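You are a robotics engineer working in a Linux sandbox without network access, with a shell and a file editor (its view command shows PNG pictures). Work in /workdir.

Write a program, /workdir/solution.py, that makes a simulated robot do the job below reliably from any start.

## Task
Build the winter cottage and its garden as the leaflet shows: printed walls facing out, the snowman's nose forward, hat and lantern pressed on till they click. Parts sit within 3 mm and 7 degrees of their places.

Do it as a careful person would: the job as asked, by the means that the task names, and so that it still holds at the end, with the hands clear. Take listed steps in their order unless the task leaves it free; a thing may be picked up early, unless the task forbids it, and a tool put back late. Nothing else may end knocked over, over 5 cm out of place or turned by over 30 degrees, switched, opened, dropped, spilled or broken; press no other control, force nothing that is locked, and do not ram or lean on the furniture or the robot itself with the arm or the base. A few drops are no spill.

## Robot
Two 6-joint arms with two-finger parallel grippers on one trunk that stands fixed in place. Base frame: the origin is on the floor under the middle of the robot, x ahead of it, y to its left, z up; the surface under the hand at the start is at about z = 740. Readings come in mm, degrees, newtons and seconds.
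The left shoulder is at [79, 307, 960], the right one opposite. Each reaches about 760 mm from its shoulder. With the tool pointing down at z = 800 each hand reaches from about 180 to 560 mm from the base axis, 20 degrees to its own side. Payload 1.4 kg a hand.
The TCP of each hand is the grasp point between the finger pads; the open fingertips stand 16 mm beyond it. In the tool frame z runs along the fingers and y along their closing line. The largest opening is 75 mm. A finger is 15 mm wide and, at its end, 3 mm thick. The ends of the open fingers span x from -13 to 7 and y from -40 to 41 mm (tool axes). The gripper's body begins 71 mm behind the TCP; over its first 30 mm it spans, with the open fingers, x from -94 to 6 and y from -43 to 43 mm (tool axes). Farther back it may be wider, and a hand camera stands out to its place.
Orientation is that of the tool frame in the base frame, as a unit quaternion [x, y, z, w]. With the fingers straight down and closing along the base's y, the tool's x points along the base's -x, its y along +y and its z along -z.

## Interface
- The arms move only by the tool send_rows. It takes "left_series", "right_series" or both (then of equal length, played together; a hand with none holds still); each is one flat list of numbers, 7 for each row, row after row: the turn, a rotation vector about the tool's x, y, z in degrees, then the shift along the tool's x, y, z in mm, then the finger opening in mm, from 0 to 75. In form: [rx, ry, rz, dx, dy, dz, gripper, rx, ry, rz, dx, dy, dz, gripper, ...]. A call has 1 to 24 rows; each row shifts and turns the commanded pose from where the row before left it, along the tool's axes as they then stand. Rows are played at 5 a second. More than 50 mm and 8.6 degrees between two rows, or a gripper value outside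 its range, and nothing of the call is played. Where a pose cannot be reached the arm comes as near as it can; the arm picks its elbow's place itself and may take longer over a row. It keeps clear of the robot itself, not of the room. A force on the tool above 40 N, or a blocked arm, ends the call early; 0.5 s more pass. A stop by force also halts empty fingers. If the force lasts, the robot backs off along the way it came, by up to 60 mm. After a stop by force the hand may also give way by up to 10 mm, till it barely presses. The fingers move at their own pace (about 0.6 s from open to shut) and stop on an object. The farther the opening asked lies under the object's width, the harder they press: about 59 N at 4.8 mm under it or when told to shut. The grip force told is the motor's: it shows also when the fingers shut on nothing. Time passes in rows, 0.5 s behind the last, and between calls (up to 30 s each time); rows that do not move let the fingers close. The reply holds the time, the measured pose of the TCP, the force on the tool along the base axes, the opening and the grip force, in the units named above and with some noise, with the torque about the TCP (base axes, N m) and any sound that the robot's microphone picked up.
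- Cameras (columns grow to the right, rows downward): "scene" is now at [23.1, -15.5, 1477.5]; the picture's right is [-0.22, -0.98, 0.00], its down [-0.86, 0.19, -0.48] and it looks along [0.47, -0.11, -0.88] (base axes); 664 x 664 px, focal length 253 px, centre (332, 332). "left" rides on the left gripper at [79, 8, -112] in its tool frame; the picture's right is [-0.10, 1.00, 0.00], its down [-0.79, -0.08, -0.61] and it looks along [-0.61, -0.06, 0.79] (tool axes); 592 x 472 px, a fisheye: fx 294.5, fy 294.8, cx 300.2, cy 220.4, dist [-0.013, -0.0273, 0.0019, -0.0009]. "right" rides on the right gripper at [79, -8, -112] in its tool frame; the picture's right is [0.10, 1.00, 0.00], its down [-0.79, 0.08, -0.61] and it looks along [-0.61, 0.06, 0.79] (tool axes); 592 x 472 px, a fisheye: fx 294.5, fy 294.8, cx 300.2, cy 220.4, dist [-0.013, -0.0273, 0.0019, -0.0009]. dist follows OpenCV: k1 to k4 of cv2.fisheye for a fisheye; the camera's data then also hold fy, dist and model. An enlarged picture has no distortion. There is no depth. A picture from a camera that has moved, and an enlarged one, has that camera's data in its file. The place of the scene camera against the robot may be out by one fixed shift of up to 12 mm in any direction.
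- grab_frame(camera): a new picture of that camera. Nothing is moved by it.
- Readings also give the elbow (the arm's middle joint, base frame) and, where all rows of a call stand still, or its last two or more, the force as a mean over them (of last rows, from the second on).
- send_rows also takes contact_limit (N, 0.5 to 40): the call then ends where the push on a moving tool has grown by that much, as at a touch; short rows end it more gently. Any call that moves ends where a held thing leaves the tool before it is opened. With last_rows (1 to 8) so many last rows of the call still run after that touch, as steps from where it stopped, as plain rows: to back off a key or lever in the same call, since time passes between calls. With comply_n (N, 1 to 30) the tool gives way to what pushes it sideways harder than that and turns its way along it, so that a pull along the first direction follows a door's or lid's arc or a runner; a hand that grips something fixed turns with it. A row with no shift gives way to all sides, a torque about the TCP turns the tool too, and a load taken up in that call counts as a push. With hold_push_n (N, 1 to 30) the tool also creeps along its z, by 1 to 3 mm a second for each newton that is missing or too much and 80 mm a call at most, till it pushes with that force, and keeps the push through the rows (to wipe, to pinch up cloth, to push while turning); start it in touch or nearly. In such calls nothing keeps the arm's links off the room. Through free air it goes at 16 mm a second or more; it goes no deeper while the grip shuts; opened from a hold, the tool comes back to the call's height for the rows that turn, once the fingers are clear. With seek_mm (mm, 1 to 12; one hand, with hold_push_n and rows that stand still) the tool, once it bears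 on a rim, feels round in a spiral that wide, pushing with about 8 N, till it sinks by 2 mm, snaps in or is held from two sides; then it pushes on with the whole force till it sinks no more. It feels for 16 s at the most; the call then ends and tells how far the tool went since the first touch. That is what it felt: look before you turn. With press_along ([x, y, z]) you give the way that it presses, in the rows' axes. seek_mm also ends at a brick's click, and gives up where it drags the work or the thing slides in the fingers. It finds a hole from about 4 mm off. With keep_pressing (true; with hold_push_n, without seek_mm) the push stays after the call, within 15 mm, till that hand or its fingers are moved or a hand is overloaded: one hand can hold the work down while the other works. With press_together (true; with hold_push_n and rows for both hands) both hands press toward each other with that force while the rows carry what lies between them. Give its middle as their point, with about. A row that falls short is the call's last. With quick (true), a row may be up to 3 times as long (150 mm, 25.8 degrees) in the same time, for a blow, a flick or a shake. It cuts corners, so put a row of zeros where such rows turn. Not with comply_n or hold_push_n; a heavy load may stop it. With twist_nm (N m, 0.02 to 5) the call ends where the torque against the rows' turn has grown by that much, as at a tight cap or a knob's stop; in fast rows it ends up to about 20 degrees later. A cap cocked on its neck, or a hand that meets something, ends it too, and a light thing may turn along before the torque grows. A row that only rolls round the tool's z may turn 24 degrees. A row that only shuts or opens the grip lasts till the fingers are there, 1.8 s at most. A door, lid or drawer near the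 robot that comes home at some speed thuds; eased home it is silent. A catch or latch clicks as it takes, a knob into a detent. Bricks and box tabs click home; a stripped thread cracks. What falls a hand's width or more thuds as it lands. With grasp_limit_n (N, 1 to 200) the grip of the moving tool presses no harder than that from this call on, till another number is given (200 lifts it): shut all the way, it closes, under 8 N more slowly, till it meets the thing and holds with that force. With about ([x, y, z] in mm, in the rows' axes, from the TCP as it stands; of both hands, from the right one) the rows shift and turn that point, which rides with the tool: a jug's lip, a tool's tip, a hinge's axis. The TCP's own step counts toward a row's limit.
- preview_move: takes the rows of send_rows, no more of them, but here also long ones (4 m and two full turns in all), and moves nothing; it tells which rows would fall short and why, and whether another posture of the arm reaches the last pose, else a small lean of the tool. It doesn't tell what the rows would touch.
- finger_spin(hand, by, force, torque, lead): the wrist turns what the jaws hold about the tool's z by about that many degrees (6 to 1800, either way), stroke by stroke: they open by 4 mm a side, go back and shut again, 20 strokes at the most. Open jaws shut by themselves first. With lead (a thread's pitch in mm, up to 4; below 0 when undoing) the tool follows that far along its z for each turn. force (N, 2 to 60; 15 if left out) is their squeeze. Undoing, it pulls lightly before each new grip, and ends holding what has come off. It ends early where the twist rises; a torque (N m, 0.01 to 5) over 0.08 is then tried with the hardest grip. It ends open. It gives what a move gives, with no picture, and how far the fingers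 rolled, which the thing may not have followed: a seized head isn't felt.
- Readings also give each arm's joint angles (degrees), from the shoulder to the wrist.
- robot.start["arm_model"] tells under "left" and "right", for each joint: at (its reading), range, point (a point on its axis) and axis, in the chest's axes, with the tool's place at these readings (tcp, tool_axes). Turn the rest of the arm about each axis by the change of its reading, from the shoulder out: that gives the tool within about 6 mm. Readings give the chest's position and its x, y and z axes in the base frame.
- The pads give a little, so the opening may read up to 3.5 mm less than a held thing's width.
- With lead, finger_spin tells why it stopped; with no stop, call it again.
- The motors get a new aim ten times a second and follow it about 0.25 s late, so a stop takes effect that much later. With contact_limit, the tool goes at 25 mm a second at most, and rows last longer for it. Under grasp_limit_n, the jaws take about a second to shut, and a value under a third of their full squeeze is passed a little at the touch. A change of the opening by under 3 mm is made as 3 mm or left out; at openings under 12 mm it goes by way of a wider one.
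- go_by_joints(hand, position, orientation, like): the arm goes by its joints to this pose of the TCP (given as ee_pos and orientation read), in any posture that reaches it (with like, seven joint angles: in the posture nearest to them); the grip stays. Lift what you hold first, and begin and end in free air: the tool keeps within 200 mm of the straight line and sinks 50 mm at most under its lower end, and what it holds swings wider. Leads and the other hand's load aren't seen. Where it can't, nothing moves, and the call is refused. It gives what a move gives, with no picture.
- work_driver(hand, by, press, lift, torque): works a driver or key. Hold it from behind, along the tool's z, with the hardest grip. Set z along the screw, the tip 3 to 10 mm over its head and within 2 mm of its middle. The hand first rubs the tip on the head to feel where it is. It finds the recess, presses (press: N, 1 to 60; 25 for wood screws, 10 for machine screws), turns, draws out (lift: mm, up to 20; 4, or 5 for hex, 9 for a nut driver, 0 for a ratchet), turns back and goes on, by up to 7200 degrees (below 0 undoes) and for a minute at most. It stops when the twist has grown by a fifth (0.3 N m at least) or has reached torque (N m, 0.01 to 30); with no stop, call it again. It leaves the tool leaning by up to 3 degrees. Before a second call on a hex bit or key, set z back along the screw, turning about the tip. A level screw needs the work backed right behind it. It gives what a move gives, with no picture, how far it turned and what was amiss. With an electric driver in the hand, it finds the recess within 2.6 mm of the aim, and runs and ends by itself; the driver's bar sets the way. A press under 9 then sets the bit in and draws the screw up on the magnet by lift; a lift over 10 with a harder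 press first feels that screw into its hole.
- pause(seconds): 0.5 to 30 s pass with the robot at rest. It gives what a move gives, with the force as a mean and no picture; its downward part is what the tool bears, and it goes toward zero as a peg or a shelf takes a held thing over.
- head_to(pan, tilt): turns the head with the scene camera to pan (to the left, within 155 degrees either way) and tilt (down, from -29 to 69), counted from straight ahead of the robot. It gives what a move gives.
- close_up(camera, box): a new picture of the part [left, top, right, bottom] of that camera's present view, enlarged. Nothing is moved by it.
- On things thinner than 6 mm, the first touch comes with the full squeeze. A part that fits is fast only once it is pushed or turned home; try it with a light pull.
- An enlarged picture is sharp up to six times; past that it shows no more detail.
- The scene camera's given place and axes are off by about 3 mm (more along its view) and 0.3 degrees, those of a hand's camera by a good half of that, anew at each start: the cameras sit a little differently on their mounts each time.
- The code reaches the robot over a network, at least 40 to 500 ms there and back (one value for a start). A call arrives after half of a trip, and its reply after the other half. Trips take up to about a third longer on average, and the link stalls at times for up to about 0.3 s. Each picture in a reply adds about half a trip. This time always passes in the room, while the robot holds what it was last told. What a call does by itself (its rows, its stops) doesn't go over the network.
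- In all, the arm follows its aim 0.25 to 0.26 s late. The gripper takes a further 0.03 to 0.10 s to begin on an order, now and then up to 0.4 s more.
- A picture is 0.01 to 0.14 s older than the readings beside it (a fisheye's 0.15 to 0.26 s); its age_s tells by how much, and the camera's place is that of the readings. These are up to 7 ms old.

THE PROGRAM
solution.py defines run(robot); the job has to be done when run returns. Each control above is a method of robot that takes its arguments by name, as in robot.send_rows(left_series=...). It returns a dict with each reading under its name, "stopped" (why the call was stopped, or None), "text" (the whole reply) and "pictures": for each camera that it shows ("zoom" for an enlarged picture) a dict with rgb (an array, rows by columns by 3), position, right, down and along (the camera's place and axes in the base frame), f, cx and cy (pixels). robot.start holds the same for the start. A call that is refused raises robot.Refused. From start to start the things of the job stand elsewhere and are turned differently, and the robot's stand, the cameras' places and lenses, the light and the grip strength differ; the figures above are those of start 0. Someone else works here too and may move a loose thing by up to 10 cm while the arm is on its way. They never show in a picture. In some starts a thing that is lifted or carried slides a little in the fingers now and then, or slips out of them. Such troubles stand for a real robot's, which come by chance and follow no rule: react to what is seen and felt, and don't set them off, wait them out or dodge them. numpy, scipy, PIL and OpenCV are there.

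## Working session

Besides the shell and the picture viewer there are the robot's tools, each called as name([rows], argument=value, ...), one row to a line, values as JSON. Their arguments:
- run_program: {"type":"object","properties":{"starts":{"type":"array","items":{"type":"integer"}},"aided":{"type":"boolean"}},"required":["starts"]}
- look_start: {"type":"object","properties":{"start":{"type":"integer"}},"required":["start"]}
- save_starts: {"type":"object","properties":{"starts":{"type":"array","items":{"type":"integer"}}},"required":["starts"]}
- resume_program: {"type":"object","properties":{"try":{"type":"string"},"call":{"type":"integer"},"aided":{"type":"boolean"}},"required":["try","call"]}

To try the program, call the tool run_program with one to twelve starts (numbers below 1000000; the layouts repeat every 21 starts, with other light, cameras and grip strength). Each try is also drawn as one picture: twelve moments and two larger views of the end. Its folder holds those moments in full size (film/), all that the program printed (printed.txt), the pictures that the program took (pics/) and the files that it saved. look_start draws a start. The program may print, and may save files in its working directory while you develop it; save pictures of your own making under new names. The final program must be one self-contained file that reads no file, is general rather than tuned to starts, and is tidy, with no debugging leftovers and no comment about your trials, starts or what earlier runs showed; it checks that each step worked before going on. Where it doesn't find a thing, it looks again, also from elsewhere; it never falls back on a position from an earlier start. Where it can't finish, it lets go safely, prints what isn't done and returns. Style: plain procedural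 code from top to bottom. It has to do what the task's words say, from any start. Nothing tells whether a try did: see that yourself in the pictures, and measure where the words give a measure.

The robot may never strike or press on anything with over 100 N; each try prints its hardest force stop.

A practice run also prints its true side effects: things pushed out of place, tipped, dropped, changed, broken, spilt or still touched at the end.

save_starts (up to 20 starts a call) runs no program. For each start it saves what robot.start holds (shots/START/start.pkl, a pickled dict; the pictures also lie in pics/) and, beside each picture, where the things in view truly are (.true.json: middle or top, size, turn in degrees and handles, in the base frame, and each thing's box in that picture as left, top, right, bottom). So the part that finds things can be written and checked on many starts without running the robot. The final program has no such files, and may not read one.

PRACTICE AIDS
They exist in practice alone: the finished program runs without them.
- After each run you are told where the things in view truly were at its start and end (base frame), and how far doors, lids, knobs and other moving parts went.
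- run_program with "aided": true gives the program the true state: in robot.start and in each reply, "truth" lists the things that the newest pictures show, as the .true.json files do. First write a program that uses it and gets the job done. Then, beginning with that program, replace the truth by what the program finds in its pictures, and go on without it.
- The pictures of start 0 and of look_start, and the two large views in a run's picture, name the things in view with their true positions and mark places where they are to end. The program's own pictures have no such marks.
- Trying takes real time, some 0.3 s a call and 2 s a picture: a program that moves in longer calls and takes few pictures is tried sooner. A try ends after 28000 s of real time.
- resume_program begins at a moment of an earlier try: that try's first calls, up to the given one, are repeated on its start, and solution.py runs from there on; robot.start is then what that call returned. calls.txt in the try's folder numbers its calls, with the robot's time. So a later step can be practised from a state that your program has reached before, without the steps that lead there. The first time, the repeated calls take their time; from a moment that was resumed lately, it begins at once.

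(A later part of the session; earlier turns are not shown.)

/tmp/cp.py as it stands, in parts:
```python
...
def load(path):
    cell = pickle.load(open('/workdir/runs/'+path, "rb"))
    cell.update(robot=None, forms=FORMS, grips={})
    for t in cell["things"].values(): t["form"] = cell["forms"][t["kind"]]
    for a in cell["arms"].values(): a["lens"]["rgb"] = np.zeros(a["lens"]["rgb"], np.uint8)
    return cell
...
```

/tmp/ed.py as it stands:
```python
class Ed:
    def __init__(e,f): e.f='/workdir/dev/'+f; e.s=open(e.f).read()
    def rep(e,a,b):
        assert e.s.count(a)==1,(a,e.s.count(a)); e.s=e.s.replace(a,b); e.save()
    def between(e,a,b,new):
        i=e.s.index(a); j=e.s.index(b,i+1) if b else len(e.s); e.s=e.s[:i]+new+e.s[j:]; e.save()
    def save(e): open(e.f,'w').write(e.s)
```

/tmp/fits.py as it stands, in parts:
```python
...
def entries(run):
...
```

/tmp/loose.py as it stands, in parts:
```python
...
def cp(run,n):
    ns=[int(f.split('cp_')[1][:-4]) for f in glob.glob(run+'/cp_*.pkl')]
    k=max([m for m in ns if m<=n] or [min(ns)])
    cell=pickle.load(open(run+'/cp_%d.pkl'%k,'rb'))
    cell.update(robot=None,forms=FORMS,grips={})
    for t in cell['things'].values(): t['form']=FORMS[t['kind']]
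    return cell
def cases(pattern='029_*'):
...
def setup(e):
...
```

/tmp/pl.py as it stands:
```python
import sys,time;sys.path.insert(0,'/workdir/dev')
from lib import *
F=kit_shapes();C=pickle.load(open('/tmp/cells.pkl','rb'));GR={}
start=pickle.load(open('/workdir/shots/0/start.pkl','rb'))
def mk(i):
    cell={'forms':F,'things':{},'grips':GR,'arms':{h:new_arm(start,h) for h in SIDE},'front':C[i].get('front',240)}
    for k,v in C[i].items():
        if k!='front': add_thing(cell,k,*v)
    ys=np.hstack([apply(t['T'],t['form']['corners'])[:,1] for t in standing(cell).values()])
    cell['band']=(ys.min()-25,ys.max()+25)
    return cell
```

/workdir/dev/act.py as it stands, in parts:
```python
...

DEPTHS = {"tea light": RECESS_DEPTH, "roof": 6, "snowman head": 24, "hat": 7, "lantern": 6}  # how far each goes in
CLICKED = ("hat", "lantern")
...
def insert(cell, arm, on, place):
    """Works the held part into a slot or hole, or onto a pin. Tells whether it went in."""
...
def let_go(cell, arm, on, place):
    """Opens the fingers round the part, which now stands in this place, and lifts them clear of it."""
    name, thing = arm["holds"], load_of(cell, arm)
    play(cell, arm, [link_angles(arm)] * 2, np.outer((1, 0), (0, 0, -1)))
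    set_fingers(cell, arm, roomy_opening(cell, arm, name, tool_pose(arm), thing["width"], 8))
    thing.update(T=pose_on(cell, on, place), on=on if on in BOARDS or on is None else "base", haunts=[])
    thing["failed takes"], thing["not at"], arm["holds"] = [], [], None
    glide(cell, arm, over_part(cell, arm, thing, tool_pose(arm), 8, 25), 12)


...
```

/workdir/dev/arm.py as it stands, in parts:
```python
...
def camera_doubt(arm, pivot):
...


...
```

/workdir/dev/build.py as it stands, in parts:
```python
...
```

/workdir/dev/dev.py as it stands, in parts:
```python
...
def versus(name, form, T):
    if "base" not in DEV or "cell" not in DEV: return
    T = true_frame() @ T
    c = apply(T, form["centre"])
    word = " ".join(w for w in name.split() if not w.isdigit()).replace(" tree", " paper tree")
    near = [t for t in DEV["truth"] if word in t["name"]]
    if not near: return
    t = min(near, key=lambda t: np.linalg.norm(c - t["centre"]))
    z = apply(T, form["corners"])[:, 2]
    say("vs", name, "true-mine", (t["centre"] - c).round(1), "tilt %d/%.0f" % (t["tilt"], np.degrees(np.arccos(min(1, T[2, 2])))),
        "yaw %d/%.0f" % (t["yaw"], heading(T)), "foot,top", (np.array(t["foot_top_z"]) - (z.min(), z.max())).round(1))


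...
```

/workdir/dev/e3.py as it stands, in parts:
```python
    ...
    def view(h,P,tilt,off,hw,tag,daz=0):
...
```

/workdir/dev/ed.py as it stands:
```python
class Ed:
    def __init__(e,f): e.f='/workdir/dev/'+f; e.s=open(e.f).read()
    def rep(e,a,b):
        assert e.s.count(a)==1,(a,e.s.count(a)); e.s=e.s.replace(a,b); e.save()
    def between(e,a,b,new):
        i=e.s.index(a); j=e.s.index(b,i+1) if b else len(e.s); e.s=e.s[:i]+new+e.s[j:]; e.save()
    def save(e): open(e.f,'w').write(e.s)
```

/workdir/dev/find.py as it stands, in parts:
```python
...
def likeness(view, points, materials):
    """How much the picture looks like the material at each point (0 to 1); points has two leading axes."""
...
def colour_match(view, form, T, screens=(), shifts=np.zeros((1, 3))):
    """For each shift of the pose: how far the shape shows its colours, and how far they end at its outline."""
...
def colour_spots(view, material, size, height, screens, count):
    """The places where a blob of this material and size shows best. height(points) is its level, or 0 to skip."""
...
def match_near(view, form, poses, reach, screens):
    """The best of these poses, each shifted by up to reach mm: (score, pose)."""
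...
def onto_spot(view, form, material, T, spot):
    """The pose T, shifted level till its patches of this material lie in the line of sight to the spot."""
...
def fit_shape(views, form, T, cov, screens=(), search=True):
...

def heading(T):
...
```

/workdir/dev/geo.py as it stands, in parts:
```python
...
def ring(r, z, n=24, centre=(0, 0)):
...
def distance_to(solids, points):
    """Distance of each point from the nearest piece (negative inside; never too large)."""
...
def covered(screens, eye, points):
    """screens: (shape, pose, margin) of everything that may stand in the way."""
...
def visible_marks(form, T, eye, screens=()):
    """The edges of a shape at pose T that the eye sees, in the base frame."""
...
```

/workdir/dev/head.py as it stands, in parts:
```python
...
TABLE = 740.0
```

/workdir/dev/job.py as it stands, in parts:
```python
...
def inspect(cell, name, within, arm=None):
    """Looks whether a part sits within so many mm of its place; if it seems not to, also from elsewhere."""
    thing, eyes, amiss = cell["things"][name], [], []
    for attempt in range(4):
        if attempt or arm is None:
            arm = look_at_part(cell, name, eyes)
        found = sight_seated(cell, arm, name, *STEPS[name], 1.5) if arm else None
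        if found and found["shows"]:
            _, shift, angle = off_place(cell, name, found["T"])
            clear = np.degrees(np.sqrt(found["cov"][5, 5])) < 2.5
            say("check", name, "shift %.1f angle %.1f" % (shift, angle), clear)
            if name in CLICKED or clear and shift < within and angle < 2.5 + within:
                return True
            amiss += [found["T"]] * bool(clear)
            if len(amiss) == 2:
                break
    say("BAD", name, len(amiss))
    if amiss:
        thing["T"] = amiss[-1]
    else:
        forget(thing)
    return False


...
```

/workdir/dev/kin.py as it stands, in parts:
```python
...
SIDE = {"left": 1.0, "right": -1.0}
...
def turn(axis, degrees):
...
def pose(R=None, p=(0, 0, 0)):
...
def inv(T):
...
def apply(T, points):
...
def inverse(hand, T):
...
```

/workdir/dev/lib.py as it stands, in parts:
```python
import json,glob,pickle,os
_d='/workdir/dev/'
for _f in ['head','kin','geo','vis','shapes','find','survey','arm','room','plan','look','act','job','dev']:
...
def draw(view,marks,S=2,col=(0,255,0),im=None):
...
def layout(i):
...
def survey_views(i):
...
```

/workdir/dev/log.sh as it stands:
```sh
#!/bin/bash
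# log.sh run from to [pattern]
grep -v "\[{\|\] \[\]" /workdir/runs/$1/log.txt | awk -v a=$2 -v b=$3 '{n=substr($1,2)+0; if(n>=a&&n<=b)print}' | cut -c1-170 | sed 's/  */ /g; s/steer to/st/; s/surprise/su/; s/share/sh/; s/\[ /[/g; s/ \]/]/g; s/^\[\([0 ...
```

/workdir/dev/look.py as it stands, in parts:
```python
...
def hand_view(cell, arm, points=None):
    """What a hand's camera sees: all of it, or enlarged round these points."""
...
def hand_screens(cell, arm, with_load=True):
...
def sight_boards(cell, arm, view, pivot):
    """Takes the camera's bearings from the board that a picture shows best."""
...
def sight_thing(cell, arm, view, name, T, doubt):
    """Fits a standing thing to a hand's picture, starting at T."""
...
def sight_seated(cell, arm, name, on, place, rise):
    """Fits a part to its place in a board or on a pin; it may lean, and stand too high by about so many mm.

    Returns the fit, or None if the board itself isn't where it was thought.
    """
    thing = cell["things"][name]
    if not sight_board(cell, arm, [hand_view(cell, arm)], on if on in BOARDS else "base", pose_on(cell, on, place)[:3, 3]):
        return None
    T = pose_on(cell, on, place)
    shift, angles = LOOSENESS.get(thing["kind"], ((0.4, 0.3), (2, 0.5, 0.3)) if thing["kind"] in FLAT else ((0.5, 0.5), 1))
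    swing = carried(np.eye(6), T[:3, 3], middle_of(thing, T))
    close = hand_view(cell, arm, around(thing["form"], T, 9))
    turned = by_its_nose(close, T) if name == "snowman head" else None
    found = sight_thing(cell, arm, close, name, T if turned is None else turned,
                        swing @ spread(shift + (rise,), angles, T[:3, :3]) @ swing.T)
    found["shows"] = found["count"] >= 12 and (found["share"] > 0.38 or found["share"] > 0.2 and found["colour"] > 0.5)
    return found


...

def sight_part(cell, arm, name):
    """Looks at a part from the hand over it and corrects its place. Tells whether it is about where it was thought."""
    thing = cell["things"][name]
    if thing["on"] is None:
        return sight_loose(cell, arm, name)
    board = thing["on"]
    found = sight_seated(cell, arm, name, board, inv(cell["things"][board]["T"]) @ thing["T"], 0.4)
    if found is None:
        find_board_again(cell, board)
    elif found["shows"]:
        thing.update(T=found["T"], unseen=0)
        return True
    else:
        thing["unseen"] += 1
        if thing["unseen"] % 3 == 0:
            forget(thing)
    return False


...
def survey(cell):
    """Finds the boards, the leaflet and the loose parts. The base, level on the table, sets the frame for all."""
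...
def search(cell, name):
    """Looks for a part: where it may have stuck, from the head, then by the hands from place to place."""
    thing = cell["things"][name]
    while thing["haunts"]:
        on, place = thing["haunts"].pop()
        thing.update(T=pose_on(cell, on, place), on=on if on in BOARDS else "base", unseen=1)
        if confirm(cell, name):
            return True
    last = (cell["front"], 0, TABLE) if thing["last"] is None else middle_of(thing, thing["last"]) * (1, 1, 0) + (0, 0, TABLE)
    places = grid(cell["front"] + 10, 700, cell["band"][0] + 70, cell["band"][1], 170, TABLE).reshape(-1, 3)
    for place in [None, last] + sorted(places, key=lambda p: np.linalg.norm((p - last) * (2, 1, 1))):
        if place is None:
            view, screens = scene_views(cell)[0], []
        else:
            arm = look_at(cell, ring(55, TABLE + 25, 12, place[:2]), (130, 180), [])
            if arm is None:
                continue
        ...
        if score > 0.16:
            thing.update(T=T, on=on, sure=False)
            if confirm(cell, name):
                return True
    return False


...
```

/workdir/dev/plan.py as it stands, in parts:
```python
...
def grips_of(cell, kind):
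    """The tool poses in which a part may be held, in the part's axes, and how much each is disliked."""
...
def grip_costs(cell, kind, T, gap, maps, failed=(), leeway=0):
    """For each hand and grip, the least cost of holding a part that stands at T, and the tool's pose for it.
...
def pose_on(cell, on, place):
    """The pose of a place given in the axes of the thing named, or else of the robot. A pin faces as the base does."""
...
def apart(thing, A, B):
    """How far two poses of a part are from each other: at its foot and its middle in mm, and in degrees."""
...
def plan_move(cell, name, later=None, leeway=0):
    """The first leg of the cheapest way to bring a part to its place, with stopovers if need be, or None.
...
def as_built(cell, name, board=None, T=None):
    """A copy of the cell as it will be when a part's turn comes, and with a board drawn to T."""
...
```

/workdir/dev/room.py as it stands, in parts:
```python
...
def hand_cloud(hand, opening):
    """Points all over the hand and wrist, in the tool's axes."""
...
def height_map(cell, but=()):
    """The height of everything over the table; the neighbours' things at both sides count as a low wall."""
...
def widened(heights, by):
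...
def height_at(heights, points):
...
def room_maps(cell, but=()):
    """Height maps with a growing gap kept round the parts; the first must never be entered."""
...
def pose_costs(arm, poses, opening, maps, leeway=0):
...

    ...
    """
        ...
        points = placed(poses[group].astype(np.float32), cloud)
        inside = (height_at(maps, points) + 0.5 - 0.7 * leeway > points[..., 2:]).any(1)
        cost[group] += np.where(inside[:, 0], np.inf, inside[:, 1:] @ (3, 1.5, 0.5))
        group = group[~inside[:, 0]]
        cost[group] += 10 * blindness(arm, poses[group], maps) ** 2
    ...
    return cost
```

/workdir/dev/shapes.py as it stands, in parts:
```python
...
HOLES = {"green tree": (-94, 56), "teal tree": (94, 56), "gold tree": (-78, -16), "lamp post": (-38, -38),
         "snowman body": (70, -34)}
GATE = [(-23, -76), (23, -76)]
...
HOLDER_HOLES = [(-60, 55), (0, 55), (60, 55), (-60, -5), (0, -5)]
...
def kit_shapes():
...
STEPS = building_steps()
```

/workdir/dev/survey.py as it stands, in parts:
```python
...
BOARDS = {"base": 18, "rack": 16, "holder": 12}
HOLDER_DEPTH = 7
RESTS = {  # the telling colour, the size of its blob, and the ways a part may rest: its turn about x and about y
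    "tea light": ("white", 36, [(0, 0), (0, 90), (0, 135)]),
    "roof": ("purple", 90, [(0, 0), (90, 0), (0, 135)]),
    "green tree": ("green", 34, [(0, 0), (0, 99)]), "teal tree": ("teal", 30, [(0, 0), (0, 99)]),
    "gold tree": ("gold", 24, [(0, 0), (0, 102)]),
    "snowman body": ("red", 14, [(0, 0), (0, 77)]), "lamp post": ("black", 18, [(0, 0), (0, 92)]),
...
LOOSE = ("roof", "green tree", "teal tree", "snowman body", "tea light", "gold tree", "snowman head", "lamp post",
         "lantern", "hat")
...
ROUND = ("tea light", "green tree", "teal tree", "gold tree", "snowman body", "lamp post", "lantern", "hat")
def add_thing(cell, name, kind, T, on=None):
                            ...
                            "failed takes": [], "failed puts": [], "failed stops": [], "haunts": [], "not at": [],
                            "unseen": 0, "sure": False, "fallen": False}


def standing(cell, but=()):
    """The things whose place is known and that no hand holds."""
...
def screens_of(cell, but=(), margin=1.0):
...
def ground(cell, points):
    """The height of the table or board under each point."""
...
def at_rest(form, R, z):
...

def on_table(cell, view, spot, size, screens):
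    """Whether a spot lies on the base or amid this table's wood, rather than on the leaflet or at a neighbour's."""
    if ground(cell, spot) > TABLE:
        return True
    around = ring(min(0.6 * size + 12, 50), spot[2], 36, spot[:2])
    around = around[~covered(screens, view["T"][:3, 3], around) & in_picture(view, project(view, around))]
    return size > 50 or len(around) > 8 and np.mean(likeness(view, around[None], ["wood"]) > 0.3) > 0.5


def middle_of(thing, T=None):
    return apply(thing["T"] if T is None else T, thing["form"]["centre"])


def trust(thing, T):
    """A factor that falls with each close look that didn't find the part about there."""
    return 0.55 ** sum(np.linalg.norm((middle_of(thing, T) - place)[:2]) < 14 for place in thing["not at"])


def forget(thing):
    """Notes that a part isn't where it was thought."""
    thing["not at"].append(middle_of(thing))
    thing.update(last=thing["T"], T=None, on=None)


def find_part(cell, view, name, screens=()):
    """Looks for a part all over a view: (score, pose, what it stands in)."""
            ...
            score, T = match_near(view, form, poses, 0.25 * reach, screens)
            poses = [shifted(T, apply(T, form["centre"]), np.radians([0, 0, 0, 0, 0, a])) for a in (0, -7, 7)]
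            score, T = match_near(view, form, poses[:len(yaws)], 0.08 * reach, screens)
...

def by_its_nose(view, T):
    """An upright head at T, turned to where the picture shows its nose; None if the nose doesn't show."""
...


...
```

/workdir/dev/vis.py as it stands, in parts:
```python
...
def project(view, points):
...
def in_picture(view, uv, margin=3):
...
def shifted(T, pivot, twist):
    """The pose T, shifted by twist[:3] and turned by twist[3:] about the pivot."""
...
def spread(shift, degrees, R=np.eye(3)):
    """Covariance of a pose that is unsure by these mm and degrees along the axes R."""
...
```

```bash
cd /workdir/dev; python3 - <<'E'
import sys; sys.path.insert(0,'/workdir/dev')
from ed import Ed
e=Ed('survey.py')
e.between('def on_table','def middle_of','''def on_table(cell, view, spot, size, screens):
    """Whether a spot lies on a board or amid this table's wood, rather than on the leaflet or at a neighbour's."""
    if ground(cell, spot) > TABLE:
        return True
    around = ring(min(0.6 * size + 12, 50), spot[2], 36, spot[:2])
    around = around[~covered(screens, view["T"][:3, 3], around) & in_picture(view, project(view, around))]
    return size > 50 or len(around) > 8 and np.mean(likeness(view, around[None], ["wood"]) > 0.3) > 0.5


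def at_hole(cell, view, spot):
    """Whether the line of sight through a spot ends in one of the base's dark holes."""
    T, eye = cell["things"]["base"]["T"], view["T"][:3, 3]
    end = apply(inv(T), eye + (spot - eye) * (T[2, 3] - eye[2]) / (spot[2] - eye[2]))
    return np.linalg.norm(np.array(list(HOLES.values()) + GATE) - end[:2], axis=1).min() < 8


def overlaps(cell, name, T):
    """Whether a part at T would reach into another one."""
    points = apply(T, cell["things"][name]["form"]["skin"][:, :3])
    return any(np.mean(distance_to(other["form"]["solids"], apply(inv(other["T"]), points)) < -1) > 0.08
               for other in standing(cell, [name] + list(BOARDS)).values() if other["sure"] or other["on"])


''')
e.between('def find_part','def by_its_nose','''def resting_poses(cell, view, name, spot, level, screens):
    """The ways in which a part may rest with its telling colour at a spot: (score, pose, None, how likely that is)."""
    thing = cell["things"][name]
    form, (material, size, rests) = thing["form"], RESTS[thing["kind"]]
    reach, found = max(size, form["radius"]), []
    for k, (a, b) in enumerate(rests):
        start = at_rest(form, turn("x", a) @ turn("y", b), spot[2] - level)
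        upright = thing["kind"] in ROUND and abs(start[2, 2]) > 0.99
        yaws = [0] if upright else range(0, 360, 20)
        tries = [match_near(view, form, [onto_spot(view, form, material, pose(turn("z", yaw)) @ start, spot)],
                            0.25 * reach, screens) for yaw in yaws]
        best = np.argmax([score for score, _ in tries])
        about = max(tries[(best + step) % len(tries)] + () for step in [0]) if upright else None
        for _, T in [tries[best]] + [max((tries[(best + step) % 18] for step in range(5, 14)), key=lambda entry: entry[0])
                                     for _ in range(thing["fallen"] and not upright)]:
            poses = [shifted(T, apply(T, form["centre"]), np.radians([0, 0, 0, 0, 0, angle])) for angle in (0, -7, 7)]
            score, T = match_near(view, form, poses[:len(yaws)], 0.08 * reach, screens)
            T[2, 3] += ground(cell, apply(T, form["centre"])) + level - spot[2]
            found.append((score, T, None, 0.75 if (upright if thing["fallen"] else k > 0) else 1.0))
    return found


def find_part(cell, view, name, screens=()):
    """Looks for a part all over a view: (score, pose, what it stands in). Only one that fell may lie on the base."""
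    thing = cell["things"][name]
    form, (material, size, rests) = thing["form"], RESTS[thing["kind"]]
    screens = list(screens) + screens_of(cell, [name], 2.0)
    patch = form["skin"][form["materials"] == material, :3].mean(0)
    level = apply(at_rest(form, turn("x", rests[0][0]) @ turn("y", rests[0][1]), 0), patch)[2]
    limit = np.inf if thing["fallen"] and material != "white" else TABLE + BOARDS["base"]
    spots = colour_spots(view, material, size, lambda p: (ground(cell, p) + level) * (ground(cell, p) < limit), screens, 30)
    spots = [spot for spot in spots
             if on_table(cell, view, spot, size, screens) and not (material == "black" and at_hole(cell, view, spot))]
    found = [entry for spot in spots[:4 + len(thing["not at"])] for entry in resting_poses(cell, view, name, spot, level, screens)]
    if thing["kind"] in HOLES:
        for x, y in HOLDER_HOLES:
            T = cell["things"]["holder"]["T"] @ pose(None, (x, y, -HOLDER_DEPTH))
            found.append(match_near(view, form, [T], 1.5, screens) + ("holder", 1.2))
    judged = [(0.0, None, None)]
    for score, T, on, habit in sorted(found, key=lambda entry: -entry[0] * entry[3] * trust(thing, entry[1]))[:6]:
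        if score > max(0.15, judged[0][0]):
            tilt, rise = (0.2, 0.3) if abs(T[2, 2]) > 0.99 else (6, 2) if thing["fallen"] else (2, 0.3)
            edges = fit_shape([view], form, T, spread((2.5, 2.5, rise), (tilt, tilt, 6)), screens)
            score = colour_match(view, form, edges["T"], screens)[0] * (0.2 + edges["share"]) * habit * trust(thing, T)
            score *= 0.4 if overlaps(cell, name, edges["T"]) else 1
            judged = sorted(judged + [(score, edges["T"], on)], key=lambda entry: -entry[0])
    return judged[0]


''')
e.between('''        best = np.argmax([score for score, _ in tries])''','''            poses = [shifted(T, apply''','''        order = np.argsort([-score for score, _ in tries])
        other_way = [i for i in order if thing["fallen"] and 4 < abs(i - order[0]) < 14]
        for _, T in [tries[i] for i in [order[0]] + other_way[:1]]:
''')
e.rep('''"unseen": 0, "sure": False, "fallen": False}''','''"unseen": 0, "sure": False, "fallen": False, "doubt": None}''')
e.rep('''    thing.update(last=thing["T"], T=None, on=None)''','''    thing.update(last=thing["T"], T=None, on=None, doubt=None, fallen=thing["fallen"] or thing["on"] is not None)''')

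e=Ed('look.py')
e.between('''    found = sight_thing(cell, arm, close, name, T if turned is None else turned,''','def sight_part','''    T = T if turned is None else turned
    found = sight_thing(cell, arm, close, name, T, swing @ spread(shift + (rise,), angles, T[:3, :3]) @ swing.T)
    if found["share"] < 0.5 and thing["kind"] in HOLES:
        leaning = sight_thing(cell, arm, close, name, T, swing @ spread((1.5, 1.5, 3), (10, 10, 0.1)) @ swing.T)
        found = leaning if leaning["share"] > max(0.55, found["share"] + 0.15) else found
    found["shows"] = found["count"] >= 12 and (found["share"] > 0.4 or found["share"] > 0.3 and found["colour"] > 0.5)
    return found


def worth_of(found):
    return found["colour"] * (0.2 + found["share"])


def sight_loose(cell, arm, name):
    """Looks at a part that lies loose. Tells whether it is about as thought; if not, it is looked for nearby.

    One that has fallen may lean on something, so it takes two looks to know its pose.
    """
    thing, wide = cell["things"][name], hand_view(cell, arm)
    form, known = thing["form"], thing["doubt"]
    sight_boards(cell, arm, wide, middle_of(thing))
    screens = screens_of(cell, [name]) + hand_screens(cell, arm)
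    if covered(screens, wide["T"][:3, 3], apply(thing["T"], form["skin"][::5, :3])).mean() > 0.75:
        say("HIDDEN", name)
        return False
    near = match_near(wide, form, [match_near(wide, form, [thing["T"]], 9, screens)[1]], 2.4, screens)[1]
    upright = abs(near[2, 2]) > 0.999
    close = hand_view(cell, arm, around(form, near, 9))
    doubt = spread((3, 3, 0.2), (0.3, 0.3, 0.1 if thing["kind"] in ROUND and upright else 6))
    if thing["fallen"] and not upright:
        doubt = spread(4, 7) if known is None else known + spread(1, 1)
    doubt = doubt + 0.5 * camera_doubt(arm, middle_of(thing, near))
    found = max((sight_thing(cell, arm, close, name, T, doubt) for T in (near, thing["T"])), key=worth_of)
    turned = by_its_nose(close, found["T"]) if name == "snowman head" and near[2, 2] > 0.99 else found["T"]
    if turned is not None and apart(thing, turned, found["T"])[2] > 5:
        found = sight_thing(cell, arm, close, name, turned, doubt)
    if found["share"] < 0.5 or worth_of(found) < 0.3:
        score, other, on = max((find_part(cell, view, name, hand_screens(cell, arm)) for view in (close, wide)),
                               key=lambda entry: entry[0])
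        say("other", name, "%.2f against %.2f" % (score, worth_of(found)), None if other is None else apart(thing, found["T"], other).round())
        if score > max(worth_of(found) + 0.05, 0.2):
            _, shift, angle = apart(thing, found["T"], other)
            if shift < 5 and angle < 12:
                found = sight_thing(cell, arm, close, name, other, doubt)
            elif shift < 135:
                thing.update(T=other, on=on, sure=False, doubt=None)
                return False
    if found["share"] < 0.35 or worth_of(found) < (0.08 if found["share"] > 0.62 else 0.2):
        forget(thing)
        return False
    settled = upright or known is not None or not thing["fallen"]
    thing.update(T=found["T"], haunts=[], doubt=2 * found["cov"], sure=settled and (thing["sure"] or turned is not None))
    return thing["sure"]


''')
e.rep('''            thing.update(T=T, on=on, sure=False)
            if confirm''','''            thing.update(T=T, on=on, sure=False, doubt=None)
            if confirm''')
e=Ed('act.py')
e.rep('''on is None else "base", haunts=[])''','''on is None else "base", haunts=[], fallen=False)''')
e=Ed('job.py')
e.rep('''        if found and found["shows"]:
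            _, shift''','''        if found and found["shows"] and found["share"] > 0.5 - 0.03 * attempt:
            _, shift''')
E
sed -n '/^def resting_poses/,/^def find_part/p' survey.py; cat > /tmp/sv.py <<'E'
exec(open('/workdir/dev/lib.py').read())
def say(*a): pass
FORMS=kit_shapes()
import time
for i in map(int,sys.argv[1:]):
    t=time.time(); cell={'forms':FORMS}
    views=survey_views(i)
    scene_views=lambda c: views
    ok=survey(cell); tr=layout(i); out=[]
    for n in LOOSE:
        th=cell['things'][n]; w=n.replace(' tree',' paper tree'); c=[x for x in tr if w in x['name']]
        if th['T'] is None: out.append(n+':none'); continue
        d=min([np.linalg.norm((middle_of(th)-x['centre'])[:2]) for x in c] or [-1])
        if d>16 or (not th['sure'] and n!='snowman head'): out.append('%s:%.0f%s'%(n,d,'' if th['sure'] else '?'))
    print(i,ok,out,'%.0fs'%(time.time()-t),flush=True)
E
(python3 /tmp/sv.py 0 1 2 3 4 5 6 7 8 9 > /tmp/o1 2>&1 &  python3 /tmp/sv.py 10 11 12 13 14 15 16 17 18 19 > /tmp/o2 2>&1; wait; cat /tmp/o1 /tmp/o2)
```

```text
def resting_poses(cell, view, name, spot, level, screens):
    """The ways in which a part may rest with its telling colour at a spot: (score, pose, None, how likely that is)."""
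    thing = cell["things"][name]
    form, (material, size, rests) = thing["form"], RESTS[thing["kind"]]
    reach, found = max(size, form["radius"]), []
    for k, (a, b) in enumerate(rests):
        start = at_rest(form, turn("x", a) @ turn("y", b), spot[2] - level)
        upright = thing["kind"] in ROUND and abs(start[2, 2]) > 0.99
        yaws = [0] if upright else range(0, 360, 20)
        tries = [match_near(view, form, [onto_spot(view, form, material, pose(turn("z", yaw)) @ start, spot)],
                            0.25 * reach, screens) for yaw in yaws]
        order = np.argsort([-score for score, _ in tries])
        other_way = [i for i in order if thing["fallen"] and 4 < abs(i - order[0]) < 14]
        for _, T in [tries[i] for i in [order[0]] + other_way[:1]]:
            poses = [shifted(T, apply(T, form["centre"]), np.radians([0, 0, 0, 0, 0, angle])) for angle in (0, -7, 7)]
            score, T = match_near(view, form, poses[:len(yaws)], 0.08 * reach, screens)
            T[2, 3] += ground(cell, apply(T, form["centre"])) + level - spot[2]
            found.append((score, T, None, 0.75 if (upright if thing["fallen"] else k > 0) else 1.0))
    return found


def find_part(cell, view, name, screens=()):
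0 True [] 5s
1 True [] 6s
2 True ['tea light:5?'] 5s
3 True ['tea light:9?'] 6s
4 True ['green tree:17', 'tea light:12?'] 6s
5 True ['snowman body:6?', 'lamp post:-1?', 'hat:-1?'] 5s
6 True ['snowman body:286?'] 5s
Traceback (most recent call last):
  File "/tmp/sv.py", line 11, in <module>
    th=cell['things'][n]; w=n.replace(' tree',' paper tree'); c=[x for x in tr if w in x['name']]
       ~~~~~~~~~~~~~~^^^
KeyError: 'roof'
10 True ['hat:none'] 6s
11 True [] 5s
12 True [] 6s
13 True [] 5s
14 True [] 6s
15 True [] 5s
16 True ['tea light:9?'] 5s
17 True [] 5s
18 True [] 5s
19 True ['snowman body:none', 'snowman head:563?'] 6s
```

```bash
cd /workdir/dev; sed "s#exec(open('/workdir/dev/lib.py').read())#exec(open('/workdir/dev/lib.py').read().replace('/workdir/dev/','/workdir/dev_old5/'))#" /tmp/sv.py > /tmp/sv_old.py; (python3 /tmp/sv_old.py 4 5 6 10 19 7 > /tmp/o1 2>&1 &  python3 /tmp/sv.py 8 9 > /tmp/o2 2>&1; wait; cat /tmp/o1 /tmp/o2 | cut -c1-150); ls -d ../runs/0[01][04]_start7 ../runs/0[01][04]_start19; ls ../runs/0[01][04]_start7/pics | grep png | tr '\n' ' '
```

```text
4 True ['tea light:12?'] 6s
5 True ['snowman body:6?', 'lamp post:-1?', 'hat:-1?'] 5s
6 True ['snowman body:none'] 5s
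10 True ['hat:none'] 6s
19 True ['snowman body:none', 'gold tree:8?', 'snowman head:382?'] 6s
Traceback (most recent call last):
  File "/tmp/sv_old.py", line 11, in <module>
    th=cell['things'][n]; w=n.replace(' tree',' paper tree'); c=[x for x in tr if w in x['name']]
       ~~~~~~~~~~~~~~^^^
KeyError: 'roof'
8 True ['tea light:2?'] 6s
9 True [] 5s
../runs/004_start7
../runs/010_start19
000_left.png 000_right.png 000_scene.png 003_scene.png 004_zoom.png 005_zoom.png 006_zoom.png 007_zoom.png 008_zoom.png 009_zoom.png 
```

```bash
cd /workdir/dev; cat > /tmp/sv2.py <<'E'
exec(open('/workdir/dev/lib.py').read().replace('/workdir/dev/',os.environ['D']) if (os:=__import__('os')) else '')
def say(*a): pass
FORMS=kit_shapes()
import collections
R=collections.defaultdict(list)
for i in [0,1,2,3,4,8,9,11,12,13,14,15,16,17,18]:
    cell={'forms':FORMS}
    views=survey_views(i)
    scene_views=lambda c: views
    ok=survey(cell); tr=layout(i); D={}
    for n in LOOSE:
        th=cell['things'][n]; w=n.replace(' tree',' paper tree'); c=[x for x in tr if w in x['name']]
        if th['T'] is not None and c: D[n]=min([(middle_of(th)-x['centre'])[:2] for x in c],key=np.linalg.norm)
    m=np.median(list(D.values()),0)
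    for n,d in D.items(): R[n].append(np.linalg.norm(d-m))
for n,r in R.items(): print('%-13s'%n,np.sort(r).round(1)[len(r)//2:])
E
(D=/workdir/dev_old5/ python3 /tmp/sv2.py > /tmp/o1 2>&1 &  D=/workdir/dev/ python3 /tmp/sv2.py > /tmp/o2 2>&1; wait; paste /tmp/o1 /tmp/o2 | cut -c1-170)
```

```text
roof          [0.8 1.  1.6 1.6 1.7 1.7 1.7 2.2]	roof          [0.8 0.9 1.4 1.4 1.4 1.4 1.6 2.2]
green tree    [0.9 1.  1.  1.2 1.4 1.5 1.5 2. ]	green tree    [1.1 1.1 1.2 1.3 1.4 1.5 1.5 3.2]
teal tree     [0.6 0.7 0.7 0.7 0.8 1.3 1.5 1.9]	teal tree     [0.8 1.  1.2 1.2 1.2 1.4 1.6 2.9]
snowman body  [0.7 0.8 0.8 1.1 1.3 1.6 2.1 2.2]	snowman body  [1.4 1.4 1.5 1.7 1.7 1.7 2.4 2.5]
tea light     [0.8 1.  1.  1.3 1.6 1.9 1.9 2.4]	tea light     [0.6 0.7 0.9 0.9 1.3 1.3 2.  2.1]
gold tree     [0.8 1.  1.1 1.2 1.4 1.5 2.2]	gold tree     [0.8 1.  1.1 1.6 1.7 2.3 2.7]
snowman head  [0.7 0.7 0.9 0.9 1.  1.1 1.3 5. ]	snowman head  [0.3 0.4 0.5 0.5 0.7 0.8 1.2 6. ]
lamp post     [2.1]	lamp post     [1.7]
```

```bash
cd /workdir/dev; (python3 /tmp/pl2.py 0 0 1 2 3 4 5 6 7 8 9 > /tmp/o1 2>&1 &  python3 /tmp/pl2.py 0 10 11 12 13 14 15 16 17 18 19 > /tmp/o2 2>&1; wait; cat /tmp/o1 /tmp/o2 | cut -c1-260)
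```

```text
0: doga=[rack,siwa1,-40,10]L60/11 wiga={grtr:R5/12@300,-160}[base,doga,-40,0]L25/19>R35/6 la=L55/9 snhe=R10/17>R20/3 fe3=L35/11 35s
1: doga={ro:L5/12@350,80}[rack,siwa1,-28,19]L50/8 wiga={snhe:R0/13@301,-157}[base,doga,-28,0]L25/17>R30/5 la=R75/12 ha=R35/8 fe1=Re30/9 fe3=L40/9 27s
2: wiga=L40/13 siwa1=L25/13 la=R60/10 6s
3: wiga=L35/9 siwa1=L25/9 lapo=? la=R65/29>L50/8 snhe=R10/12 16s
4: la=R90/32>R50/9 snhe=R20/14 16s
5: doga=[rack,siwa1,-15,0]L25/5 wiga=L40/13 la=R70/29>R50/8 36s
6: doga={la:L60/29@305,-139}[rack,siwa1,-40,-10]L5/16>L20/1 wiga=[base,doga,-40,-19]L35/5 siwa1=L20/8 tetr=L30/10 la=R50/8 fe1=L0/19>R55/8 38s
7: la=L75/15 snhe=R20/11 7s
8: wiga=[base,doga,-28,10]L35/10 la=R85/30>R50/8 28s
9: wiga=L15/22>R45/8 siwa2=L25/16 fe1=R35/13 6s
10: la=R75/38>R55/11 ha=R35/30 22s
11: doga={ro:L5/12@330,70}[rack,siwa1,-15,0]L45/8 wiga=L25/30>R45/14 la=L45/8 snhe=R0/8 fe3=L35/13 18s
12: doga=L45/8 wiga=L30/20>R10/4 snbo=R50/8 la=R55/10 snhe=R20/22>R10/3 fe3=L40/14 13s
13: wiga=L15/19>R35/5 siwa2=L25/10 la=R55/11 fe1=R35/10 6s
14:{la:R90/33@305,-119} doga={ro:L5/13@350,100}[rack,siwa1,-40,19]L55/10 wiga=[base,doga,-40,0]L25/18>R30/5 la=R50/8 snhe=R0/8 fe1=Re30/10 29s
15: wiga=[base,doga,-40,0]L0/17>R30/3 la=R60/13 12s
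16:{la:R90/32@289,-370} wiga=L30/10 la=R55/9 snhe=R20/13 14s
17: doga=[rack,siwa1,-15,10]L40/7 wiga=[base,doga,-28,0]L20/19>R35/4 siwa2=L25/11 la=R65/10 27s
18: wiga=L50/16 siwa2=L25/9 la=R90/31>R50/8 18s
19: la=R55/9 snhe=? 6s
```

```bash
cd /workdir/dev; cat > /tmp/pl3.py <<'E'
import sys; sys.path.insert(0,'/tmp')
from pl import *
def best(cell,name,T,gap):
    th=cell['things'][name]; c,tools=grip_costs(cell,th['kind'],T,gap,room_maps(cell,[name])); c=c+grips_of(cell,th['kind'])[1]
    s=''
    for k,h in enumerate(SIDE):
        j=c[k].argmin()
        if np.isfinite(c[k,j]): s+=' %s%.0f(J3 %.0f,lean %.0f)'%(h[0].upper(),c[k,j],inverse(h,tools[k,j])[2],np.degrees(np.arccos(-tools[k,j][2,2])))
    return s
for i in map(int,sys.argv[1:]):
    cell=mk(i); th=cell['things']
    print(i,'base',th['base']['T'][:2,3].round(),round(heading(th['base']['T'])),'rack',th['rack']['T'][:2,3].round(),round(heading(th['rack']['T'])))
    for name in ('door gable','window gable'):
        later=as_built(cell,name)
        print('   ',name,'take',best(later,name,th[name]['T'],11),'| put',best(later,name,pose_on(later,*STEPS[name]),7))
    T=pose(None,(-40,0,0))@th['base']['T']; later=as_built(cell,'window gable','base',T)
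    print('    drawn 40: put',best(later,'window gable',pose_on(later,*STEPS['window gable']),7), 'free',(height_at(widened(height_map(cell,[o for o in th if o=='base' or o not in BOARDS]),3),apply(T,th['base']['form']['skin'][:,:3]))==TABLE).all())
E
python3 /tmp/pl3.py 2 5 9 11 12 13 18
```

```text
2 base [436. -49.] -96 rack [440. 207.] -87
    door gable take  L1(J3 92,lean 0) R19(J3 37,lean 65) | put  L2(J3 65,lean 25) R1(J3 75,lean 10)
    window gable take  L1(J3 78,lean 0) | put  L6(J3 55,lean 45) R2(J3 60,lean 20)
    drawn 40: put  L3(J3 56,lean 30) R1(J3 71,lean 15) free True
5 base [442. -62.] -92 rack [502. 205.] -100
    door gable take  L2(J3 67,lean 5) | put  L2(J3 60,lean 25) R1(J3 76,lean 10)
    window gable take  L8(J3 41,lean 5) | put  L6(J3 55,lean 45) R2(J3 62,lean 25)
    drawn 40: put  L4(J3 61,lean 35) R1(J3 70,lean 15) free True
9 base [490. -67.] -89 rack [500. 209.] -87
    door gable take  L1(J3 71,lean 5) | put  L4(J3 61,lean 40) R2(J3 62,lean 15)
    window gable take  L3(J3 55,lean 10) | put  L9(J3 59,lean 65) R6(J3 51,lean 30)
    drawn 40: put  L6(J3 54,lean 45) R3(J3 57,lean 25) free True
11 base [ 499. -114.] -85 rack [520. 173.] -89
    door gable take  L2(J3 65,lean 10) | put  L6(J3 55,lean 45) R2(J3 63,lean 10)
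    window gable take  L10(J3 38,lean 15) | put  L9(J3 58,lean 70) R11(J3 37,lean 30)
    drawn 40: put  L8(J3 59,lean 55) R3(J3 61,lean 15) free True
12 base [ 475. -145.] -87 rack [504. 119.] -89
    door gable take  L2(J3 62,lean 10) R16(J3 45,lean 65) | put  L6(J3 53,lean 45) R1(J3 76,lean 5)
    window gable take  L4(J3 54,lean 20) | put  L9(J3 58,lean 70) R3(J3 57,lean 15)
    drawn 40: put  L8(J3 58,lean 55) R1(J3 66,lean 10) free True
13 base [470. -60.] -90 rack [497. 206.] -90
    door gable take  L1(J3 70,lean 0) | put  L3(J3 57,lean 30) R1(J3 69,lean 15)
    window gable take  L3(J3 53,lean 5) | put  L8(J3 57,lean 55) R4(J3 62,lean 25)
    drawn 40: put  L5(J3 58,lean 40) R2(J3 62,lean 20) free True
18 base [454. -72.] -94 rack [446. 224.] -91
    door gable take  L1(J3 91,lean 0) | put  L3(J3 57,lean 30) R1(J3 73,lean 10)
    window gable take  L1(J3 76,lean 0) | put  L8(J3 55,lean 55) R3(J3 60,lean 25)
    drawn 40: put  L5(J3 56,lean 40) R1(J3 68,lean 15) free True
```

```bash
cd /workdir/dev; python3 - <<'E'
import sys; sys.path.insert(0,'/workdir/dev')
from ed import Ed
e=Ed('room.py')
e.rep('''        inside = (height_at(maps, points) + 0.5 - 0.7 * leeway > points[..., 2:]).any(1)
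        cost[group] += np.where(inside[:, 0], np.inf, inside[:, 1:] @ (3, 1.5, 0.5))
''','''        inside = height_at(maps, points) + 0.5 - 0.7 * leeway > points[..., 2:]
        swinging, inside = inside[:, cloud[:, 2] < -35].any(1), inside.any(1)
        cost[group] += np.where(inside[:, 0], np.inf, inside[:, 1:] @ (3, 1.5, 0.5) + swinging[:, 1:] @ (4, 3, 1.5))
''')
E
(python3 /tmp/pl2.py 0 0 1 2 3 4 5 6 7 8 9 > /tmp/o1 2>&1 &  python3 /tmp/pl2.py 0 10 11 12 13 14 15 16 17 18 19 > /tmp/o2 2>&1; wait; cat /tmp/o1 /tmp/o2 | sed 's/doga=.*wiga=[^ ]*//' | cut -c1-200); ./log.sh 029_start33 640 700 "plan|IN|st |CHECK" | cut -c1-120
```

```text
0:  siwa1=L20/20>R20/8 siwa2=L20/20>R20/8 la=L55/9 snhe=R10/17>R20/3 fe3=L35/11 34s
1:  siwa2=L15/20>R20/8 la=R75/13 ha=R35/8 fe1=Re30/9 fe3=L35/9 25s
2: wiga=L40/13 siwa2=L20/10 la=R65/10 13s
3:{snhe:L10/15@282,61} wiga=L35/9 siwa1=L20/16 siwa2=L20/10 lapo=? la=R65/29>R50/8 32s
4: siwa1=L20/11 siwa2=L20/9 la=R90/32>R50/9 snhe=R20/15 gapo1=R25/8 30s
5:  siwa2=L20/10 la=R70/29>R50/8 53s
6:  siwa1=L20/9 siwa2=L5/22>L20/8 snbo=R55/8 la=R50/8 snhe=R10/25>L20/15 fe1=L5/19>L50/9 fe3=L30/9 54s
7: siwa1=L20/10 siwa2=L20/8 la=L75/20 snhe=R20/11 29s
8: wiga=L5/15>R25/2 siwa2=L20/14 la=R70/16 16s
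9: wiga=[base,doga,-40,0]L15/17>R25/3 siwa2=L20/12 fe1=R35/10 18s
10: siwa1=L20/11 siwa2=L20/9 la=R75/43>R60/12 ha=R35/30 30s
11:  siwa2=L15/20>R20/8 la=R55/10 snhe=R0/8 26s
12:  siwa2=L20/20>R20/8 snbo=R50/8 la=R55/10 snhe=R20/22>R10/3 fe3=L40/16 22s
13: wiga=L15/19>R35/5 siwa1=L5/20>R20/8 siwa2=L20/16 la=R55/11 fe1=R30/11 15s
14:{la:R90/33@305,-119}  siwa2=L15/20>R20/8 la=R50/8 snhe=R0/8 fe1=Re30/10 34s
15: wiga=[base,doga,-40,0]L0/17>R30/3 siwa1=L0/20>R20/8 siwa2=L20/11 la=R60/13 14s
16:{la:R90/32@289,-370} wiga=L30/10 siwa1=L20/11 siwa2=L20/9 la=R55/9 snhe=R20/18>R20/3 29s
17:  siwa1=L5/20>R20/8 siwa2=L20/16 la=R65/10 30s
18: wiga=L50/16 siwa2=L20/14 la=R90/31>R50/8 29s
19: siwa1=L20/11 siwa2=L20/8 la=R55/9 snhe=? 16s
640 st [0. 0. 4.] off [-1.7 0.2 0.7] [0.4, -0.4, 2.4] 2.7
641 st [-0.9 0.1 -2.] off [-2.2 0.4 -0.1] [-2.3, -1.2, 9.4] 2.7
641 IN fence 1 attempt 0 high -0.1
647 CHECKPOINT fence 2 cpu 59 MB 225
647 plan fence 2 left goal 2.7 [25. 54. 72. 48. 71. -69.]
664 st [0. 0. 4.] off [-1.1 1. 2.4] [-5.5, 4.8, 0.3] 2.5
665 st [-0.5 0.5 -2.] off [-1.6 0.8 0.7] [-1.9, 0.7, 5.4] 2.5
665 IN fence 2 attempt 0 high 0.7
671 CHECKPOINT fence 3 cpu 60 MB 225
671 plan fence 3 left goal 18.1 [15. 60. 65. 45. 46. -76.]
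689 st [0. 0. 4.] off [2.2 1.2 0.8] [1.4, -3.4, -1.2] 2.5
690 st [1.1 0.6 -2.] off [1.6 0.6 -0.6] [-8.6, 9.0, 4.9] 2.5
690 IN fence 3 attempt 0 high -0.6
696 CHECKPOINT fence 4 cpu 61 MB 225
696 plan fence 4 left rack 22.3 [25. 57. 68. 26. 100. 18.]
```

```bash
cd /workdir/dev; sed -i 's/swinging\[:, 1:\] @ (4, 3, 1.5)/swinging[:, 1:3] @ (7, 1.5)/' room.py; python3 - <<'E'
exec(open('/tmp/cp.py').read())
cell=load('029_start33/cp_671.pkl')
m=plan_move(cell,'fence 3'); print(m['arm']['hand'],m['cost'],m['last leg'],m['stop'][0])
th=cell['things']['fence 3']; maps=room_maps(cell,['fence 3'])
c,tools=grip_costs(cell,'fence',pose_on(cell,*STEPS['fence 3']),7,maps); t,_=grip_costs(cell,'fence',th['T'],11,maps)
d=grips_of(cell,'fence')[1]
for k,h in enumerate(SIDE):
    for j in np.argsort(c[k]+d+(t[k] if k==0 else 0))[:2]:
        P=apply(tools[k,j],hand_cloud(h,10)); ins=height_at(maps,P)+0.5>P[:,2:]
        print(h,round(c[k,j],1),round(d[j],1),round(t[k,j],1),inverse(h,tools[k,j]).round(),ins.any(0),hand_cloud(h,10)[ins[:,2]][:3].round())
E
```

```text
left 21.86688428913886 False rack
left 13.1 4.2 7.3 [ 51.  62.  64.  15.  66. -27.] [False False  True  True] [[  7.  -9. -34.]
 [  7.  -5. -46.]
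 [  7.  -5. -34.]]
left inf 7.4 inf [ 63. 103.  24. 126. 113.  -7.] [ True  True  True  True] [[-22.  -5.  -4.]
 [-22. -11.  -4.]
 [-46.  -5. -30.]]
right 0.9 0.1 inf [ 20.  32. 110.  36.  85. -73.] [False False False  True] []
right 1.0 0.2 inf [ 18.  31. 112.  34.  80. -75.] [False False False  True] []
```

```bash
cd /workdir/dev; python3 - <<'E'
import sys; sys.path.insert(0,'/workdir/dev')
from ed import Ed
e=Ed('dev.py')
e.rep('''    for t in cell["things"].values(): t["form"] = cell["forms"][t["kind"]]
''','''    for t in cell["things"].values(): t["form"] = cell["forms"][t["kind"]]; t.setdefault("fallen", False); t.setdefault("doubt", None)
''')
E
sed -i 's/    for t in cell\["things"\].values(): t\["form"\] = cell\["forms"\]\[t\["kind"\]\]/&; t.setdefault("fallen",False); t.setdefault("doubt",None)/' /tmp/cp.py
sed -i "s/t\['form'\]=FORMS\[t\['kind'\]\]/&; t.setdefault('fallen',False); t.setdefault('doubt',None)/" /tmp/loose.py
python3 build.py final; python3 lint.py; python3 build.py main.py; python3 lint.py; cat > /tmp/t3.py <<'E'
exec(open('/tmp/loose.py').read())
# replay sight_loose on saved pictures
def trace(*a): pass
C=cases()
bad=0
for e in C[::2]:
    cell,name,wide,close,hs=setup(e); th=cell['things'][name]
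    th.update(T=pose(None,(2,-2,0))@e['true'],on=None,sure=name!='snowman head')
    hand_view=lambda c,a,p=None: wide if p is None else close
    hand_screens=lambda c,a,w=True: hs
    sight_boards=lambda *a: None
    camera_doubt=lambda *a: spread(1,0.3)
    r=sight_loose(cell,None,name)
    d=None if th['T'] is None else apart(th,e['true'],th['T']).round(1)
    if not r or d[0]>4: print(e['run'][-7:],e['n'],name,r,d)
# fallen teal tree and gold tree of start 38
L=entries('/workdir/runs/029_start38')
for n,name in ((603,'teal tree'),(686,'gold tree'),(689,'gold tree')):
    e=[e for e in L if e['n']==n and e['tag']==name][0]
    cell,name,wide,close,hs=setup(e); th=cell['things'][name]; th.update(fallen=True,T=e['T'],on=None,sure=False)
    cell['things']['green tree']['T']=None
    s,T,on=find_part(cell,wide,name,hs); print(n,round(s,2),T[:3,3].round(),T[:3,2].round(2))
    th['T']=T; print(sight_loose(cell,None,name),th['T'][:3,3].round(),th['T'][:3,2].round(2),np.sqrt(np.diag(th['doubt'])).round(2))
    cv2.imwrite('/tmp/b%d.png'%n,draw(close,visible_marks(th['form'],th['T'],close['T'][:3,3]),1))
E
python3 /tmp/t3.py && python3 sheet.py 3 420 /tmp/b603.png /tmp/b686.png /tmp/b689.png
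```

```text
unused globals ['run']
unused globals ['copy', 'os', 'run', 'sys', 'trace_miss', 'truth', 'which_start']
start22 442 gold tree True [4.3 4.3 0. ]
start39 353 teal tree True [4.1 4.1 0.2]
start39 560 snowman head False [2.8 2.8 0. ]
start39 575 snowman head False [2.8 2.8 0. ]
start49 70 snowman head True [ 4.7  1.7 67. ]
start49 620 snowman head True [  5.5   1.3 151.8]
603 0.71 [ 603. -109.  770.] [-0.99  0.12 -0.12]
False [ 603. -107.  769.] [-0.99  0.1  -0.1 ] [0.52 0.64 0.4  0.17 0.02 0.02]
686 0.36 [494.  28. 772.] [-0.89  0.42 -0.15]
False [494.  27. 774.] [-0.88  0.44 -0.17] [0.36 0.34 1.08 0.15 0.08 0.03]
689 0.2 [ 438. -312.  753.] [ 0.2   0.98 -0.08]Traceback (most recent call last):
  File "/tmp/t3.py", line 23, in <module>
    th['T']=T; print(sight_loose(cell,None,name),th['T'][:3,3].round(),th['T'][:3,2].round(2),np.sqrt(np.diag(th['doubt'])).round(2))
                                                 ~~~~~~~^^^^^^
TypeError: 'NoneType' object is not subscriptable
```

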